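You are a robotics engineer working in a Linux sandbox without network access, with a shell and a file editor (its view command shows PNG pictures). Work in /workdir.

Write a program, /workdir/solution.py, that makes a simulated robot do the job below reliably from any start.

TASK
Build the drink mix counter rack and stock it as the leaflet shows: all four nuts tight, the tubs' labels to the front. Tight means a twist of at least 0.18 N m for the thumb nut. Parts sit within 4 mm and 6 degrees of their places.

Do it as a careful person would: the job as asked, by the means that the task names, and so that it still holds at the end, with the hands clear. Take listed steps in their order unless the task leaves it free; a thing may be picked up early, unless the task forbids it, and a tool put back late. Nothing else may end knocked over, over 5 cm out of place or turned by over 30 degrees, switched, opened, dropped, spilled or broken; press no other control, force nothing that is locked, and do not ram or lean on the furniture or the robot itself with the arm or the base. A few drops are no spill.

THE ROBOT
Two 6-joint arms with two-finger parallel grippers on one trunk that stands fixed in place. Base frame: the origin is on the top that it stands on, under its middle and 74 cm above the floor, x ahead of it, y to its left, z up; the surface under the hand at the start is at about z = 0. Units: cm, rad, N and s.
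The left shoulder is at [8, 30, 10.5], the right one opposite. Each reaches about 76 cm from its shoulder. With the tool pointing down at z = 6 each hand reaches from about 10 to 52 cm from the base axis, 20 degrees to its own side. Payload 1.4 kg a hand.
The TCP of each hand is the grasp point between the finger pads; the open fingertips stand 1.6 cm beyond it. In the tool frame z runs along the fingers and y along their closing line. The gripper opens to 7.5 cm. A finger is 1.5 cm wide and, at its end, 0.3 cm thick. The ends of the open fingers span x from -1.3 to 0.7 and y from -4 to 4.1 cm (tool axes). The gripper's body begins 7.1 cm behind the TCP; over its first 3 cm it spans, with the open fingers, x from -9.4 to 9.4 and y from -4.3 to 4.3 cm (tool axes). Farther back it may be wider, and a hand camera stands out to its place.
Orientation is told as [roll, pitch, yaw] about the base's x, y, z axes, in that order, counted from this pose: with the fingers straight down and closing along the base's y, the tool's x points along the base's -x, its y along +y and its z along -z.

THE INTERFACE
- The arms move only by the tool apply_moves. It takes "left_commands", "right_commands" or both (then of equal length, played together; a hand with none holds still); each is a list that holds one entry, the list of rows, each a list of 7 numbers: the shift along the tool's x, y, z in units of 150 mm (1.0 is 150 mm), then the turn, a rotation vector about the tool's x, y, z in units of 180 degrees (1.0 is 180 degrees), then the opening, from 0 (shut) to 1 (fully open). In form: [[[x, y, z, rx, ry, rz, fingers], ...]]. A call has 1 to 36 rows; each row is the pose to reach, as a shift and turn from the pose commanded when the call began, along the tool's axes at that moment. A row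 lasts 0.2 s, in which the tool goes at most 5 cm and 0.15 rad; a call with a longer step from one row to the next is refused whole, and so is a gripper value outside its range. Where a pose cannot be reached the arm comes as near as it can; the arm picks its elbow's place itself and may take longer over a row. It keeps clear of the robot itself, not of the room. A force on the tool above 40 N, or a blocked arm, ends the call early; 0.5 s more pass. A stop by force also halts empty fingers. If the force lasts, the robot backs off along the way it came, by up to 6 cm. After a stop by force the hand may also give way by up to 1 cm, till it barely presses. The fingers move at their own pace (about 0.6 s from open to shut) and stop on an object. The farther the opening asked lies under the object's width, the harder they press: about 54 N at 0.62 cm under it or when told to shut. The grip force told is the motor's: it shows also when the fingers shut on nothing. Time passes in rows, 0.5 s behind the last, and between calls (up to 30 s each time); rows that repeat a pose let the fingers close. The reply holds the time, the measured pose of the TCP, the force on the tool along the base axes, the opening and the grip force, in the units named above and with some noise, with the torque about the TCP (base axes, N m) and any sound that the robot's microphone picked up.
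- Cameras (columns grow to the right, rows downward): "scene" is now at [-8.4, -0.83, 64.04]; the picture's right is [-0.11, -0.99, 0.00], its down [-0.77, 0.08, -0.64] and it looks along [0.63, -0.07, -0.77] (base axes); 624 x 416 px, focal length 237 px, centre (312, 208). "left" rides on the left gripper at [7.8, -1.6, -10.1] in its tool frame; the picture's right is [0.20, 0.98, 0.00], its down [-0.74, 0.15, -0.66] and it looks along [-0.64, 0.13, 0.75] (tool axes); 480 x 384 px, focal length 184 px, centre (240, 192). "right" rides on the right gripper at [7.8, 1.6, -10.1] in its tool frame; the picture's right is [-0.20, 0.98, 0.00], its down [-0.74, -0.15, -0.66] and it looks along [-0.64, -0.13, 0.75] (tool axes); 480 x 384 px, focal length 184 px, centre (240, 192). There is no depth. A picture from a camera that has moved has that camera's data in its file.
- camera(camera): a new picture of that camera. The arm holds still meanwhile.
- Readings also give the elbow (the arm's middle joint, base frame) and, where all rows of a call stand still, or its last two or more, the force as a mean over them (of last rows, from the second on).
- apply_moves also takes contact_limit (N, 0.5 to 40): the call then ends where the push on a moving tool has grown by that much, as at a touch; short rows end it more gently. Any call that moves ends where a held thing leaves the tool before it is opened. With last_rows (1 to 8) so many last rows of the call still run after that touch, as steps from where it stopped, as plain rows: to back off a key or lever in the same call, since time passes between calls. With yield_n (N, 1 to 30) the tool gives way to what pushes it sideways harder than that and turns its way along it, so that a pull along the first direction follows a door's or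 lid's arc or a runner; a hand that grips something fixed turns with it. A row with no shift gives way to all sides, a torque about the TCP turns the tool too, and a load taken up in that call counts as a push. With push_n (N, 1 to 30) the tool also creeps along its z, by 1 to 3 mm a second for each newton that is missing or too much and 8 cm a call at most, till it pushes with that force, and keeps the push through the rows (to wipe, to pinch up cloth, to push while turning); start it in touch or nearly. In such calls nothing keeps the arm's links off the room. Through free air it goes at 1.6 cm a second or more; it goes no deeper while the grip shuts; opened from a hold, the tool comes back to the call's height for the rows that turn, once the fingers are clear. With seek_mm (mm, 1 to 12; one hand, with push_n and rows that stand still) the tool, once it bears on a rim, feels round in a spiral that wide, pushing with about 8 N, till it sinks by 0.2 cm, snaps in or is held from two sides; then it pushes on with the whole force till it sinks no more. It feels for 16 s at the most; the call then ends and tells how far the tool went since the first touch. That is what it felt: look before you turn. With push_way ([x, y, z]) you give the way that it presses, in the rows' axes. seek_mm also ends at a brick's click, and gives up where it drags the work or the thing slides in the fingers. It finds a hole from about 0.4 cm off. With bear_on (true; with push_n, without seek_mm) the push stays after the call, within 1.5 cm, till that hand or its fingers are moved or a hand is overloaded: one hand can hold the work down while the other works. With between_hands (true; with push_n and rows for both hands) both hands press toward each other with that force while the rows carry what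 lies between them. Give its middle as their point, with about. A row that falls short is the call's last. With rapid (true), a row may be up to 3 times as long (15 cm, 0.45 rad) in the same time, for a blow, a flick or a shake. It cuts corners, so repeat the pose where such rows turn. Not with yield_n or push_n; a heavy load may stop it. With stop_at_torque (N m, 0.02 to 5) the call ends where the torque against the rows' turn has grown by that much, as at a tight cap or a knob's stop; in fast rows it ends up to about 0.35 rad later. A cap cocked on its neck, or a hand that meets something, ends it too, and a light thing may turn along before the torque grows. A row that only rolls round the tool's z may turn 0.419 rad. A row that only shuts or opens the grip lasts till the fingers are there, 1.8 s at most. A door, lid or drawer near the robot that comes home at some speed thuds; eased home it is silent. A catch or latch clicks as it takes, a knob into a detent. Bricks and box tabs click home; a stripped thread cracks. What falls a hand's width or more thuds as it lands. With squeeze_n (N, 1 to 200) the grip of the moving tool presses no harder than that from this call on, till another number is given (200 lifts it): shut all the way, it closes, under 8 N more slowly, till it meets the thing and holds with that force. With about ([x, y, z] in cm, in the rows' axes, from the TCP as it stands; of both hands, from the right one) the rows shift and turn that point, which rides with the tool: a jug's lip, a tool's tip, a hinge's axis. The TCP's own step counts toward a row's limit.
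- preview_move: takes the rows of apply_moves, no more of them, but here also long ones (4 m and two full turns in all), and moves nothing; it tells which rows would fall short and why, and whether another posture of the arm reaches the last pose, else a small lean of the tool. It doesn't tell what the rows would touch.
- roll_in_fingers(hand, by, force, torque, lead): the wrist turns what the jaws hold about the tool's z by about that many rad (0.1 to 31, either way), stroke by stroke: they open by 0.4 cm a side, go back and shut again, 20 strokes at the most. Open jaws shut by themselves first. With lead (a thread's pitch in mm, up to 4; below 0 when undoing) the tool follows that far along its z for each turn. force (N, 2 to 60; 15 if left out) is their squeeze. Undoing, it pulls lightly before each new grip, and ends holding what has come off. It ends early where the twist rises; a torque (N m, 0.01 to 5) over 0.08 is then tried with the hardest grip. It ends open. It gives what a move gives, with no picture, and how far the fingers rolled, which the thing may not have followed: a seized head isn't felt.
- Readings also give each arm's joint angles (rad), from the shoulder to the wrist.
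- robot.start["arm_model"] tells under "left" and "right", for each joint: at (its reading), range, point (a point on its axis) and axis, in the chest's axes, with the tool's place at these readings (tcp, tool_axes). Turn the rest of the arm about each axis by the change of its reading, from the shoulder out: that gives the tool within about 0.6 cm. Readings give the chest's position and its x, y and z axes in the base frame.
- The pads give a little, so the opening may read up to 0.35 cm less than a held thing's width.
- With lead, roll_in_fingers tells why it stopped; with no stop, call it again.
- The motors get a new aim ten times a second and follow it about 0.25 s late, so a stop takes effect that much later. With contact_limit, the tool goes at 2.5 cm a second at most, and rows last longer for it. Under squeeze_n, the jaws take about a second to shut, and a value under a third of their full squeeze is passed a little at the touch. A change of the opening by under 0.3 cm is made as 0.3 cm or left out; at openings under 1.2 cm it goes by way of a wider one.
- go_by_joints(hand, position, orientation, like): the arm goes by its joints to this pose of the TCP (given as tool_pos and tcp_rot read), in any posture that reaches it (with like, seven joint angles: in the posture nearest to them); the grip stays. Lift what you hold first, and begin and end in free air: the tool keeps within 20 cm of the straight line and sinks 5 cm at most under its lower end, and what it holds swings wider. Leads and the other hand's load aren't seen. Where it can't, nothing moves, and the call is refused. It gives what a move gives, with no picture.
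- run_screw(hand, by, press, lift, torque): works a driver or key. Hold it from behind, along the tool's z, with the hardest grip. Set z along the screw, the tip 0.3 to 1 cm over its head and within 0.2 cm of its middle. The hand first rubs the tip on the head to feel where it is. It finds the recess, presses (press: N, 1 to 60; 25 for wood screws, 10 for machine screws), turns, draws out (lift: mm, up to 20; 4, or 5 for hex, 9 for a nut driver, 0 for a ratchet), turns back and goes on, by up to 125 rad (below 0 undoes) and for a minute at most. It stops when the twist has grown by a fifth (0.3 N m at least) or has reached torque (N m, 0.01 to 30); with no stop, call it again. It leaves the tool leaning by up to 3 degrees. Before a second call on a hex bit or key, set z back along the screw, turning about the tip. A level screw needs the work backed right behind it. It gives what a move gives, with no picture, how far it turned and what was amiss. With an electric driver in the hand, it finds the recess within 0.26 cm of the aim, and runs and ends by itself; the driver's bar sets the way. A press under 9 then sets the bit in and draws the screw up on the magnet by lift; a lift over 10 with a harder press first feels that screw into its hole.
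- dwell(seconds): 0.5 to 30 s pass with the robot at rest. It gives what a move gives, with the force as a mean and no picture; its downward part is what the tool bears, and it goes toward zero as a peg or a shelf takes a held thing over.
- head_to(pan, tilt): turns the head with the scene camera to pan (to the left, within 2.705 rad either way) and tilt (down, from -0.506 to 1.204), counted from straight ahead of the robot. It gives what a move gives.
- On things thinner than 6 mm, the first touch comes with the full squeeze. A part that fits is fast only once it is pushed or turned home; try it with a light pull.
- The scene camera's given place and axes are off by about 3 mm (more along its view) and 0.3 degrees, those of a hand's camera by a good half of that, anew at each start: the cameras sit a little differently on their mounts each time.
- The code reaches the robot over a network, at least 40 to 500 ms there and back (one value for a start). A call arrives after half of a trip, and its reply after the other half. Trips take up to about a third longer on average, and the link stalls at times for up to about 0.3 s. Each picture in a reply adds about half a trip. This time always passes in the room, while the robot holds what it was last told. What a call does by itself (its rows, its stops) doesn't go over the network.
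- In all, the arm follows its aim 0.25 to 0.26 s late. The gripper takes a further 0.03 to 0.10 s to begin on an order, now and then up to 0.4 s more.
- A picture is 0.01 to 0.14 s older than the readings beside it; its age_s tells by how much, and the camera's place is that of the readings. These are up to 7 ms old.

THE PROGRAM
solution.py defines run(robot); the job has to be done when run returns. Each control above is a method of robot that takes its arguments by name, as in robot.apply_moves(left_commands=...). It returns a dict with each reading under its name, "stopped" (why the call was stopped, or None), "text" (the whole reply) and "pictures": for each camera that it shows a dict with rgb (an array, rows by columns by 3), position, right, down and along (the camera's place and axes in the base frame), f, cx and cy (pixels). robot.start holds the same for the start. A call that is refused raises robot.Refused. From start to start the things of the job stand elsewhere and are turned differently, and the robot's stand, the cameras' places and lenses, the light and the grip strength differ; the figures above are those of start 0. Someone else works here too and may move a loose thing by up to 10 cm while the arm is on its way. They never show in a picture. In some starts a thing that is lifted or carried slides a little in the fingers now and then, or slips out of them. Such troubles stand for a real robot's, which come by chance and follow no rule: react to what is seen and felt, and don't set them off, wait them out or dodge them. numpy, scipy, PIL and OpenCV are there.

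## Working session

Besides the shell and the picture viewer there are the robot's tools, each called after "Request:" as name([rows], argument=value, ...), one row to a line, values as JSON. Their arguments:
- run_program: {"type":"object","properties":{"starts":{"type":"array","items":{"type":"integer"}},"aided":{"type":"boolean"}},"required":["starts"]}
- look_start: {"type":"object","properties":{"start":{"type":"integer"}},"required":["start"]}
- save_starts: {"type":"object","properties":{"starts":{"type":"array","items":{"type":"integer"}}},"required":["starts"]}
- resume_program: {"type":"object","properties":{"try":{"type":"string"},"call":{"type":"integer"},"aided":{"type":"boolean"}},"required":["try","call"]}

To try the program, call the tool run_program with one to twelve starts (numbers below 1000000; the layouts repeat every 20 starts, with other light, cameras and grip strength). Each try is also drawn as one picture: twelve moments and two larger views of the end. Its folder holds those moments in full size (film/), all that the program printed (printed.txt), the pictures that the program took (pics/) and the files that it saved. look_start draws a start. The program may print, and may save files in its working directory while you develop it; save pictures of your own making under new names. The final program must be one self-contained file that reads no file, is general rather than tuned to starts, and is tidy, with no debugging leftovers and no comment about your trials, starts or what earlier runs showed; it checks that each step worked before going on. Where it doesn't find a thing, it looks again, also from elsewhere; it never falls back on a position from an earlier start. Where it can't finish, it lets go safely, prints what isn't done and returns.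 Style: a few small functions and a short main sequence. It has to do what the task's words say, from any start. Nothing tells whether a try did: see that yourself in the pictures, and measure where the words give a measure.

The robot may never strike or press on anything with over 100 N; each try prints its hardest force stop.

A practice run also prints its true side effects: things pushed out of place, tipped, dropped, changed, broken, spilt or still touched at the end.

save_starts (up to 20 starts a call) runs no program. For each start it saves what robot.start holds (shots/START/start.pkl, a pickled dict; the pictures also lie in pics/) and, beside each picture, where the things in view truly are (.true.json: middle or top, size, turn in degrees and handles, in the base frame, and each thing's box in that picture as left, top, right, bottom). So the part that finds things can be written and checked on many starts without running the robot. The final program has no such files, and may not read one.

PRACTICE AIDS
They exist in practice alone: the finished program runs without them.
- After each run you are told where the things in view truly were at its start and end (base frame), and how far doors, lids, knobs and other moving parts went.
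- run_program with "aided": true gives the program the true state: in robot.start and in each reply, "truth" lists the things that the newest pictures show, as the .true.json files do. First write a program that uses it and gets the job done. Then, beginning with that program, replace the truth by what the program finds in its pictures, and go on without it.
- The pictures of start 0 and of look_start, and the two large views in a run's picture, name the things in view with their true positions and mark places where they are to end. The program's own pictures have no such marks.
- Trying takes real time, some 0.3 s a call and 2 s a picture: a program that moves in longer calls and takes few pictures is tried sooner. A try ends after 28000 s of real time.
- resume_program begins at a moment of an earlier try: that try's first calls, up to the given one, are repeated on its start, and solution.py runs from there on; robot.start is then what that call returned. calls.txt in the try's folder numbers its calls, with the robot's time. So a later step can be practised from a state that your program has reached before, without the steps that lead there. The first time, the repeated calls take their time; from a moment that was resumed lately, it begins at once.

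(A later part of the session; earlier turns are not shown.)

```bash
cd /workdir; ls; wc -l src/*.py; cat src/a_shapes.py
```

```text
dev
pics
runs
shots
solution.py
src
start0
tools
view
  212 src/a_shapes.py
  355 src/b_belief.py
  300 src/c_arm.py
  173 src/d_world.py
  142 src/e_find.py
  267 src/f_handle.py
  130 src/g_steps.py
 1579 total
"""Builds the drink mix counter rack and stocks it.

Lengths are in cm and angles in rad; a pose is a 4 x 4 matrix, a twist is (shift, turn). One Kalman filter holds
the calibration of arms and cameras and the poses of all parts; every picture updates it by the parts' edges.
"""
import itertools

import cv2
import numpy as np
from scipy.sparse.csgraph import dijkstra
from scipy.spatial import KDTree
from scipy.spatial.transform import Rotation

DEG = np.pi / 180
RANDOM = np.random.default_rng(0)
norm = np.linalg.norm


class Trouble(Exception):
    """A step did not work."""


# ---------------------------------------------------------------- poses

def pose(axes=np.eye(3), place=(0, 0, 0)):
    T = np.eye(4)
    T[:3, :3], T[:3, 3] = axes, place
    return T


def shift(x=0, y=0, z=0):
    return pose(place=(x, y, z))


def turn(x=0, y=0, z=0):
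    return pose(Rotation.from_rotvec([x, y, z]).as_matrix())


def planar(x, y, yaw, z=0):
    return shift(x, y, z) @ turn(z=yaw)


def inv(T):
    return pose(T[:3, :3].T, -T[:3, :3].T @ T[:3, 3])


def carry(T, points):
    return np.asarray(points, float) @ T[:3, :3].T + T[:3, 3]


def from_twist(v):
    return shift(*v[:3]) @ turn(*v[3:])


def to_twist(T):
    return np.r_[T[:3, 3], Rotation.from_matrix(T[:3, :3]).as_rotvec()]


def between(A, B, part):
    return A @ from_twist(part * to_twist(inv(A) @ B))


def cross_matrix(v):
    return np.cross(np.eye(3), v)


def adjoint(T):
    """Turns a twist in T's axes into one in the outer frame."""
    R = T[:3, :3]
    return np.block([[R, cross_matrix(T[:3, 3]) @ R], [np.zeros((3, 3)), R]])


def yaw_of(T):
    return np.arctan2(T[1, 0], T[0, 0])


def lean_of(T):
    return np.arccos(np.clip(T[2, 2], -1, 1))


def wrap(angle):
    return (angle + np.pi) % (2 * np.pi) - np.pi


def spread(cm, degrees):
    """Six standard deviations from one or three for the shift and one or three for the turn."""
    return np.r_[np.broadcast_to(cm, 3), np.broadcast_to(degrees, 3) * DEG]


DOWN = pose(np.diag([-1.0, 1, -1]))


def pointing(place, yaw, pitch=0.0, roll=0.0):
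    """A tool pose: fingers down, the camera's side away from `yaw`, tips swung toward `yaw` by `pitch`."""
    return shift(*place) @ turn(z=yaw) @ turn(x=roll) @ turn(y=-pitch) @ DOWN


# ---------------------------------------------------------------- the parts' shapes

class Shape:
    """Boxes (x, y, z ranges), upright rounds (x, y, radius, bottom, top) and hole rims (x, y, radius, z)."""

    def __init__(self, boxes=(), rounds=(), rims=(), spacing=1.6):
        boxes = np.array(boxes, float).reshape(-1, 3, 2)
        self.low, self.high = boxes.min(2), boxes.max(2)
        self.rounds, self.round = list(rounds), not len(boxes)
        circles = [*rims, *[(x, y, r, z) for x, y, r, *ends in rounds if r > 0.5 for z in ends]]
        pieces = [*self.box_edges(), *[piece for circle in circles for piece in self.circle_edges(*circle)]]
        self.middles, self.halves = np.array(pieces).transpose(1, 0, 2)
        self.points = self.filling(spacing)
        self.centre = (self.middles.min(0) + self.middles.max(0)) / 2
        self.radius = norm(self.middles - self.centre, axis=1).max() + 0.5

    def box_edges(self):
        """Short pieces (middle, half vector) of those box edges that are edges of the whole."""
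        for low, high, axis in [(l, h, a) for l, h in zip(self.low, self.high) for a in range(3)]:
            along, u, v = np.roll(np.eye(3), -axis, 0)
            size = high - low
            count = max(1, round(size[axis]))
            half = along * size / count / 2
            around = np.array([[t * half + 0.02 * (i * u + j * v) for i in (-1, 1) for j in (-1, 1)]
                               for t in (-0.7, 0.7)])
            for i, j, k in itertools.product((0, 1), (0, 1), range(count)):
                middle = low + size * (i * u + j * v) + half * (2 * k + 1)
                probes = (middle + around)[:, :, None]
                filled = ((probes > self.low) & (probes < self.high)).all(3).any(2).sum(1)
                if (filled % 2).all():
                    yield middle, half

    @staticmethod
    def circle_edges(x, y, r, z):
        count = 24 if r > 1 else 12
        for a in np.arange(count) * 2 * np.pi / count:
            yield (x + r * np.cos(a), y + r * np.sin(a), z), np.array([-np.sin(a), np.cos(a), 0]) * r * np.pi / count

    def edges(self, eye):
        """All edge pieces, with the rounds' outlines as they show from the eye."""
        middles, halves = [self.middles], [self.halves]
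        for x, y, r, bottom, top in self.rounds:
            away = eye[:2] - (x, y)
            sides = np.arctan2(away[1], away[0]) + np.array([-1, 1]) * np.arccos(min(1, r / norm(away)))
            count = max(2, round(top - bottom + 1))
            heights = bottom + (np.arange(count) + 0.5) / count * (top - bottom)
            middles.append([(x + r * np.cos(a), y + r * np.sin(a), z) for a in sides for z in heights])
            halves.append([(0, 0, (top - bottom) / count / 2)] * (2 * count))
        return np.concatenate(middles), np.concatenate(halves)

    def hides(self, eye, points, skin=0.015):
        """Which points the shape hides from the eye."""
        rays = points - eye
        rays[abs(rays) < 1e-9] = 1e-9
        a, b = (self.low + skin - eye) / rays[:, None], (self.high - skin - eye) / rays[:, None]
        enter, leave = np.minimum(a, b).max(2), np.maximum(a, b).min(2)
        hidden = ((enter < leave) & (enter < 1) & (leave > 0)).any(1)
        for x, y, r, bottom, top in self.rounds:
            start = eye[:2] - (x, y)
            square, mixed = (rays[:, :2] ** 2).sum(1), rays[:, :2] @ start
            root = np.sqrt(np.maximum(mixed ** 2 - square * (start @ start - (r - 2 * skin) ** 2), 0))
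            a, b = (bottom + skin - eye[2]) / rays[:, 2], (top - skin - eye[2]) / rays[:, 2]
            enter = np.maximum((-mixed - root) / square, np.minimum(a, b))
            leave = np.minimum((-mixed + root) / square, np.maximum(a, b))
            hidden |= (enter < leave) & (enter < 1) & (leave > 0)
        return hidden

    def distance(self, points):
        """From each point to the shape; below zero inside."""
        gaps = [np.maximum(low - points, points - high) for low, high in zip(self.low, self.high)]
        gaps += [np.c_[norm(points[:, :2] - (x, y), axis=1) - r, np.maximum(bottom - points[:, 2], points[:, 2] - top)]
                 for x, y, r, bottom, top in self.rounds]
        return np.min([norm(np.maximum(g, 0), axis=1) + np.minimum(g.max(1), 0) for g in gaps], axis=0)

    def filling(self, spacing):
        """Points that stand for the shape when it is moved among others."""
        grids = [itertools.product(*[np.linspace(a, b, int((b - a) / spacing) + 2) for a, b in zip(low, high)])
                 for low, high in zip(self.low, self.high)]
        points = np.array([*itertools.chain(*grids), *self.middles, *[(x, y, z) for x, y, _, _, z in self.rounds]])
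        return points[np.unique(np.round(points / spacing * 1.3), axis=0, return_index=True)[1]]


# The rack's axes: x across it, y from the orange front edge to the back, z up. Origins lie in the bottom faces.
SPAN = 10.7
PLATE, CHANNEL_TOP, CHANNEL_Y = 1.0, 2.6, 0.25
STEPS = {"lower": (-4.5, 4.45), "upper": (2.9, 10.35)}
STUD = 1.65
SLOT_Y, SLOT_BOTTOM, POST_TOP = 7.6, 16.4, 19.4
SHELF_FLOOR, POCKET = 0.4, 5.35
NOTCH, SIGN_HEIGHT = 1.8, 7.2
NUT_HEIGHT, TUB_HEIGHT = 1.5, 6.2
BAR = (-0.6, 0.6)

SHAPES = {
    "base": Shape([[(-12.5, 12.5), (-9.25, 9.75), (0, PLATE)], [(-12.35, 12.35), (-9.75, -9.25), (0, 0.8)]]
                  + [[(x + side * 0.73, x + side * 1.07), (-8.7, 9.2), (0.5, CHANNEL_TOP)]
                     for x in (-SPAN, SPAN) for side in (-1, 1)]
                  + [[(x - 1.07, x + 1.07), ends, (0.5, CHANNEL_TOP)]
                     for x in (-SPAN, SPAN) for ends in ((-8.72, -8.37), (8.87, 9.22))]),
    "frame": Shape([[BAR, (-8.5, 8.5), (0, 2.5)], [BAR, (-8.5, 1.1), (0, STEPS["lower"][1])],
                    [BAR, (-0.7, 1.1), (0, STEPS["upper"][1])], [BAR, (-0.7, 8.5), (8.55, STEPS["upper"][1])],
                    [BAR, (6.75, 8.5), (0, SLOT_BOTTOM)], [BAR, (6.75, 7.35), (0, POST_TOP)],
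                    [BAR, (7.87, 8.5), (0, POST_TOP)]],
                   rounds=[(0, y, 0.25, z, z + STUD) for y, z in STEPS.values()]),
    "shelf": Shape([[(-12.5, 12.5), (-2.8, 2.8), (0, SHELF_FLOOR)]]
                   + [[(-8.45, 8.45), (side * 2.45, side * 2.8), (0, 1.78)] for side in (-1, 1)]
                   + [[(x - 0.14, x + 0.14), (-2.7, 2.7), (0, 1.12)] for x in (-8, -2.7, 2.7, 8)],
                   rims=[(x, 0, 0.34, SHELF_FLOOR) for x in (-SPAN, SPAN)]),
    "sign": Shape([[(-12.5, 12.5), (-0.2, 0.2), (NOTCH, SIGN_HEIGHT)], [(-9.75, 9.75), (-0.2, 0.2), (0, SIGN_HEIGHT)]]),
    "nut": Shape(rounds=[(0, 0, 1.27, 0.55, NUT_HEIGHT), (0, 0, 0.67, 0, 0.55)], rims=[(0, 0, 0.28, NUT_HEIGHT)]),
    "tub": Shape(rounds=[(0, 0, 1.95, 0, 4.5), (0, 0, 2.13, 4.5, TUB_HEIGHT)]),
    "holder": Shape([[(-7.05, 7.05), (-9.45, 9.45), (0, PLATE)]]
                    + [[(x + side * gap, x + side * (gap + 0.6)), (-8.35, 8.35), (0, 2.6)]
                       for x, gap in ((-5.2, 0.37), (0, 0.78), (5.2, 0.78)) for side in (-1, 1)]),
}
```

```bash
cd /workdir; cat src/b_belief.py
```

```text
# ---------------------------------------------------------------- what is known, and how well

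class Belief:
    """The filter's covariance. Each member keeps its own mean, and has `slots`, `mean` and `nudge`."""

    def __init__(self):
        self.cov = np.zeros((0, 0))
        self.members = []

    def join(self, member, sigma):
        first = len(self.cov)
        self.cov = np.pad(self.cov, (0, len(sigma)))
        self.members.append(member)
        slots = np.arange(first, len(self.cov))
        self.loosen(slots, sigma)
        return slots

    def loosen(self, slots, sigma, keep=1.0):
        self.cov[slots] *= np.reshape(keep, (-1, 1))
        self.cov[:, slots] *= keep
        self.cov[slots, slots] += np.square(sigma)

    def means(self):
        return [member.mean for member in self.members]

    def set_means(self, means, change=None):
        for member, mean in zip(self.members, means):
            member.mean = mean
            if change is not None:
                member.nudge(change[member.slots])

    def measure(self, H, surprise, sigma):
        gain = self.cov @ H.T @ np.linalg.inv(H @ self.cov @ H.T + np.diag(np.square(sigma)))
        self.set_means(self.means(), gain @ surprise)
        self.shrink(gain @ H @ self.cov)

    def shrink(self, amount):
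        self.cov -= (amount + amount.T) / 2


class Thing:
    """A part, whose pose is kept in its parent's frame: the table's (None), a hand's or another part's."""

    def __init__(self, belief, kind, local, play, parent=None, flavour=None):
        self.belief, self.kind, self.flavour, self.parent = belief, kind, flavour, parent
        self.shape, self.mean, self.play = SHAPES[kind], local, play
        self.slots = belief.join(self, play)
        self.placed = self.label_seen = False
        self.missing = True

    def __str__(self):
        return f"{self.flavour} {self.kind}" if self.flavour else self.kind

    @property
    def lost(self):
        return self.missing or isinstance(self.parent, Thing) and self.parent.lost

    def nudge(self, change):
        if change.any():
            self.mean = self.mean @ from_twist(change)

    def pose(self):
        return self.parent.pose() @ self.mean if self.parent else self.mean

    def place(self):
        return self.pose()[:3, 3]

    def jacobian(self):
        J = self.parent.jacobian() if self.parent else np.zeros((6, len(self.belief.cov)))
        J[:, self.slots] += adjoint(self.pose())
        return J

    def relative_jacobian(self, other):
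        """How this part's twist against another member, in its own axes, hangs on the filter's state."""
        return adjoint(inv(self.pose())) @ (self.jacobian() - (other.jacobian() if other else 0))

    def doubt(self):
        """How unsure its place in its parent is, in cm."""
        variances = np.diag(self.belief.cov)[self.slots]
        return np.sqrt(variances[:3].sum() + variances[3:].sum() * self.shape.radius ** 2 * (not self.shape.round))

    def rides_on(self, other):
        return self is other or isinstance(self.parent, Thing) and self.parent.rides_on(other) or self.parent is other

    def attach(self, parent):
        change = np.eye(len(self.belief.cov))
        change[self.slots] = self.relative_jacobian(parent)
        self.belief.cov = change @ self.belief.cov @ change.T
        self.mean = inv(parent.pose()) @ self.pose() if parent else self.pose()
        self.parent = parent

    def clasp(self, arm, grasp, play):
        """The fingers have shut on it, which centres it between them and squares its flat faces."""
        self.attach(arm)
        self.play = play
        self.loosen(play)
        H = np.zeros((6, len(self.belief.cov)))
        H[:, self.slots] = adjoint(inv(grasp))
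        rows = [1] if self.shape.round else [1, 3, 5]
        self.belief.measure(H[rows], -to_twist(self.mean @ grasp)[rows], spread(0.05, 0.5)[rows])

    def loosen(self, sigma):
        self.belief.loosen(self.slots, sigma)

    def put(self, parent, local, sigma):
        """Forgets where it was."""
        self.parent, self.mean = parent, local
        self.belief.loosen(self.slots, sigma, keep=0.0)

    def pin(self, local, sigma):
        """Tells the filter where it must lie; a sigma may be huge where nothing is known."""
        H = np.zeros((6, len(self.belief.cov)))
        H[:, self.slots] = np.eye(6)
        self.belief.measure(H, to_twist(inv(self.mean) @ local), sigma)


class Head:
    """The scene camera, a little off its given pose."""
    side = "scene"

    def __init__(self, belief):
        self.belief, self.mean, self.given = belief, np.zeros(6), np.eye(4)
        self.slots = belief.join(self, spread((0.3, 0.3, 0.5), 0.3))

    def nudge(self, change):
        self.mean = self.mean + change

    def view(self, picture):
        self.given = given_pose(picture)
        return View(picture, self)

    def camera_pose(self):
        return self.given @ from_twist(self.mean)

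    def camera_jacobian(self):
        J = np.zeros((6, len(self.belief.cov)))
        J[:, self.slots] = adjoint(self.camera_pose())
        return J


# ---------------------------------------------------------------- pictures

FITS = 0.55


def given_pose(picture):
    axes = Rotation.from_matrix(np.array([picture["right"], picture["down"], picture["along"]]).T)
    return pose(axes.as_matrix(), picture["position"])


class Lens:
    def __init__(self, picture):
        self.focal = picture["f"]
        self.centre = np.array([picture["cx"], picture["cy"]]) - 0.5
        self.height, self.width = picture["rgb"].shape[:2]

    def project(self, points):
        return points[..., :2] / np.maximum(points[..., 2:], 0.5) * self.focal + self.centre

    def rays(self, pixels):
        pixels = np.atleast_2d(pixels)
        return np.c_[(pixels - self.centre) / self.focal, np.ones(len(pixels))]

    def index(self, pixels):
        whole = np.rint(pixels).astype(int)
        return np.clip(whole[..., 1], 0, self.height - 1), np.clip(whole[..., 0], 0, self.width - 1)

    def open_part(self, hulls=()):
        """A mask of the picture without its border and without the hulls (points in the camera's frame)."""
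        mask = np.zeros((self.height, self.width), np.uint8)
        for hull in hulls:
            cv2.fillConvexPoly(mask, cv2.convexHull(np.rint(self.project(hull)).astype(np.int32)), 1)
        mask = cv2.dilate(mask, np.ones((7, 7)))
        mask[:3] = mask[-3:] = mask[:, :3] = mask[:, -3:] = 1
        return mask == 0


class View(Lens):
    """A picture, ready for looking up edges."""
    BINS = 12

    def __init__(self, picture, owner, hulls=()):
        super().__init__(picture)
        self.owner, self.free, self.rgb = owner, self.open_part(hulls), picture["rgb"]
        self.smooth = cv2.GaussianBlur(self.rgb.astype(np.float32), (0, 0), 0.6)
        gain = 19 / (cv2.GaussianBlur(self.smooth.mean(2), (0, 0), 4)[..., None] + 50)
        self.slope_x, self.slope_y = cv2.Sobel(self.smooth, -1, 1, 0) * gain, cv2.Sobel(self.smooth, -1, 0, 1) * gain
        self.edge_maps = None

    def edge_distance(self, pixels, tangents):
        """How far each pixel lies from an edge that runs along its tangent."""
        if self.edge_maps is None:
            x, y = self.slope_x, self.slope_y
            xx, xy, yy = (cv2.GaussianBlur((a * b).mean(2), (0, 0), 0.7) for a, b in ((x, x), (x, y), (y, y)))
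            angle, size = np.arctan2(2 * xy, xx - yy) / 2, 10 * np.sqrt(np.hypot(xx - yy, 2 * xy))
            edges = cv2.Canny((size * np.cos(angle)).astype(np.int16), (size * np.sin(angle)).astype(np.int16),
                              30, 60, L2gradient=True) > 0
            alike = [edges & self.free & (abs(np.sin(angle - k * np.pi / self.BINS)) < 0.25) for k in range(self.BINS)]
            self.edge_maps = np.array([cv2.distanceTransform(np.uint8(~e), cv2.DIST_L2, 3) for e in alike])
        bins = np.rint(np.arctan2(tangents[..., 0], -tangents[..., 1]) * self.BINS / np.pi).astype(int) % self.BINS
        return self.edge_maps[(bins, *self.index(pixels))]

    def mismatch(self, pixels, tangents, cap):
        """From 0 to 1: how badly each set of edge pieces (the last axis) fits the picture."""
        cost = np.minimum(self.edge_distance(pixels, tangents) / cap, 1)
        return np.where(self.free[self.index(pixels)], cost, 0.65).mean(-1)

    def nearest_edges(self, pixels, tangents, reach):
        """For each edge piece: its normal, the way along that to an edge of the picture, and a weight."""
        normals = np.c_[-tangents[:, 1], tangents[:, 0]] / norm(tangents, axis=1)[:, None]
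        steps = np.arange(-reach - 0.5, reach + 0.6, 0.5)
        probes = (pixels[:, None, None] + steps[:, None, None] * normals[:, None, None]
                  + np.array([[-0.75], [-0.25], [0.25], [0.75]]) * tangents[:, None, None])
        probes = probes.astype(np.float32).reshape(len(pixels), -1, 2)
        slope = sum(cv2.remap(part, probes, None, cv2.INTER_CUBIC) * normals[:, k, None, None]
                    for k, part in enumerate((self.slope_x, self.slope_y)))
        size = np.sqrt((slope.reshape(len(pixels), -1, 4, 3).mean(2) ** 2).mean(2))
        before, at, after = size[:, :-2], size[:, 1:-1], size[:, 2:]
        merit = (at > before) * (at >= after) * (at > 2.5) * at / (at + 12) * np.exp(-1.5 * (steps[1:-1] / reach) ** 2)
        best = np.arange(len(pixels)), merit.argmax(1)
        found = merit[best] > 0
        bend = np.minimum(before[best] - 2 * at[best] + after[best], -1e-6)
        way = steps[best[1] + 1] + 0.25 * (before[best] - after[best]) / bend
        return normals, way * found, found * at[best] / (at[best] + 8)


def hidden(eye, points, solids, balls):
    """Which points lie behind one of the solids (shape, pose) or balls (x, y, z, radius)."""
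    rays = points - eye
    length = norm(rays, axis=1)
    centres = np.r_[balls[:, :3], np.reshape([carry(T, shape.centre) for shape, T in solids], (-1, 3))] - eye
    radii = np.r_[balls[:, 3], [shape.radius for shape, _ in solids]]
    along = np.clip(rays @ centres.T / length[:, None], 0, length[:, None])
    pierced = (centres ** 2).sum(1) - 2 * along * (rays @ centres.T) / length[:, None] + along ** 2 < radii ** 2
    result = pierced[:, :len(balls)].any(1)
    for (shape, T), near in zip(solids, pierced[:, len(balls):].T):
        near = near & ~result
        if near.any():
            result[near] = shape.hides(carry(inv(T), eye), carry(inv(T), points[near]))
    return result


class Sighting:
    """The edge pieces of one part that a view should show."""

    def __init__(self, view, thing, solids, balls):
        self.view, self.thing = view, thing
        T, eye = thing.pose(), view.owner.camera_pose()[:3, 3]
        self.middles, self.halves = thing.shape.edges(carry(inv(T), eye))
        self.update()
        shown = view.free[view.index(self.pixels)] & (self.points[:, 2] > 3) & (norm(self.tangents, axis=1) > 0.4)
        if shown.any():
            shown[shown] = ~hidden(eye, carry(T, self.middles[shown]), solids, balls)
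        self.middles, self.halves, self.count = self.middles[shown], self.halves[shown], shown.sum()
        self.update()
        self.quality, self.fits = 0.0, False

    def update(self):
        """Projects the pieces, and finds how their pixels go with a twist of the part."""
        M = inv(self.view.owner.camera_pose()) @ self.thing.pose()
        self.points = carry(M, self.middles)
        self.pixels = self.view.project(self.points)
        self.tangents = self.view.project(carry(M, self.middles + self.halves)) - self.pixels
        depth = np.maximum(self.points[:, 2], 0.5)[:, None, None]
        by_shift = (M[:2, :3] - self.points[:, :2, None] / depth * M[2, :3]) * self.view.focal / depth
        self.flow = np.concatenate([by_shift, np.cross(self.middles[:, None], by_shift)], axis=2)

    def by_state(self):
        return adjoint(inv(self.thing.pose())) @ (self.thing.jacobian() - self.view.owner.camera_jacobian())

    def plain(self):
        """Whether enough of the part shows, and near enough, to tell where it has gone."""
        return self.count > 0.3 * len(self.thing.shape.middles) and norm(self.points, axis=1).mean() < 45

    def slop(self):
        """The error that all pieces share, however many there are."""
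        cm = 0.005 + 0.25 * norm(self.points, axis=1).mean() / self.view.focal
        return spread(cm, cm / self.thing.shape.radius / DEG)

    def doubt(self):
        """The expected error of the projection, in pixels."""
        H = self.by_state()
        return np.sqrt(np.einsum("nij,jk,nik->n", self.flow, H @ self.thing.belief.cov @ H.T, self.flow).mean())


def anneal(cost, samples, sigma, cap, rounds=7, crowd=1500):
    """Narrows the samples down to the one of least cost(samples, cap); cap is in pixels and shrinks."""
    for k in range(rounds):
        best = samples[np.argsort(cost(samples, max(2.5, cap * 0.72 ** k)))[:crowd // 40]]
        noise = RANDOM.normal(size=(crowd, len(sigma))) * sigma * 0.35 * 0.66 ** k
        samples = np.r_[best, best[RANDOM.integers(len(best), size=crowd)] + noise]
    return best[0]


def coarse_fit(belief, sightings):
    """The likely change of state that lays the sightings best on the picture's edges."""
    view, H = sightings[0].view, np.vstack([s.by_state() for s in sightings])
    values, vectors = np.linalg.eigh(H @ belief.cov @ H.T)
    useful = values > 1e-10
    root = vectors[:, useful] * np.sqrt(values[useful])
    flow = np.concatenate([s.flow @ root[6 * k:6 * k + 6] for k, s in enumerate(sightings)])
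    some = RANDOM.permutation(len(flow))[:160]
    pixels, tangents = (np.concatenate([getattr(s, name) for s in sightings])[some] for name in ("pixels", "tangents"))
    left, sizes, right = np.linalg.svd(flow[some].reshape(-1, root.shape[1]), full_matrices=False)
    modes = (left * sizes)[:, :7].T

    def cost(z, cap):
        return view.mismatch(pixels + (z @ modes).reshape(len(z), -1, 2), tangents, cap) + 0.003 * (z ** 2).sum(1)

    sigma = np.ones(len(modes))
    z = anneal(cost, RANDOM.normal(size=(5000, len(modes))) * 1.3, sigma, min(14, 2 + sizes[0] / np.sqrt(len(some))))
    return belief.cov @ H.T @ (vectors[:, useful] / np.sqrt(values[useful])) @ right[:7].T @ z


def fit(belief, sight, things, needed=FITS):
    """Updates the filter by the edges of these things, if they show where they may be. `sight` makes a Sighting."""
    before, change = belief.means(), np.zeros(len(belief.cov))
    sightings = [s for s in map(sight, things) if s.count >= 10]
    if sightings and np.mean([s.doubt() for s in sightings]) > 1.3:
        change = coarse_fit(belief, sightings)
    for stage, reach in enumerate((3, 3, 2, 2, 1.5, 1.5)):
        belief.set_means(before, change)
        if stage in (0, 3):
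            sightings = [s for s in map(sight, things) if s.count >= 10]
        if not sightings:
            break
        for s in sightings:
            s.update()
        H = np.vstack([s.by_state() for s in sightings])
        slop = np.diag(np.concatenate([s.slop() for s in sightings]) ** 2)
        prior, so_far = H @ belief.cov @ H.T + slop, H @ change
        edges = [s.view.nearest_edges(s.pixels, s.tangents, reach) for s in sightings]
        step = np.zeros(len(H))
        for _ in range(4):
            information, pull = np.zeros_like(prior), np.zeros(len(H))
            for k, (s, (normals, way, weight)) in enumerate(zip(sightings, edges)):
                own, J = slice(6 * k, 6 * k + 6), np.einsum("ni,nij->nj", normals, s.flow)
                miss = way - J @ step[own]
                s.quality = np.mean((weight > 0) & (abs(miss) < 0.8))
                weight = 1.5 * weight / (1 + (miss / (0.3 * reach)) ** 2) * (stage < 3 or s.quality > 0.9 * needed)
                information[own, own], pull[own] = J.T * weight @ J, J.T * weight @ way
            blend = np.linalg.inv(np.eye(len(H)) + information @ prior)
            force = blend @ (pull + information @ so_far)
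            step = prior @ force - so_far
        change = belief.cov @ H.T @ force
    if sum(s.count for s in sightings if s.quality >= needed) > 0.4 * sum(s.count for s in sightings):
        belief.set_means(before, change)
        belief.shrink(belief.cov @ H.T @ blend @ information @ H @ belief.cov)
        for s in sightings:
            s.fits = s.quality >= needed
    else:
        belief.set_means(before)
    return {s.thing: s for s in sightings}
```

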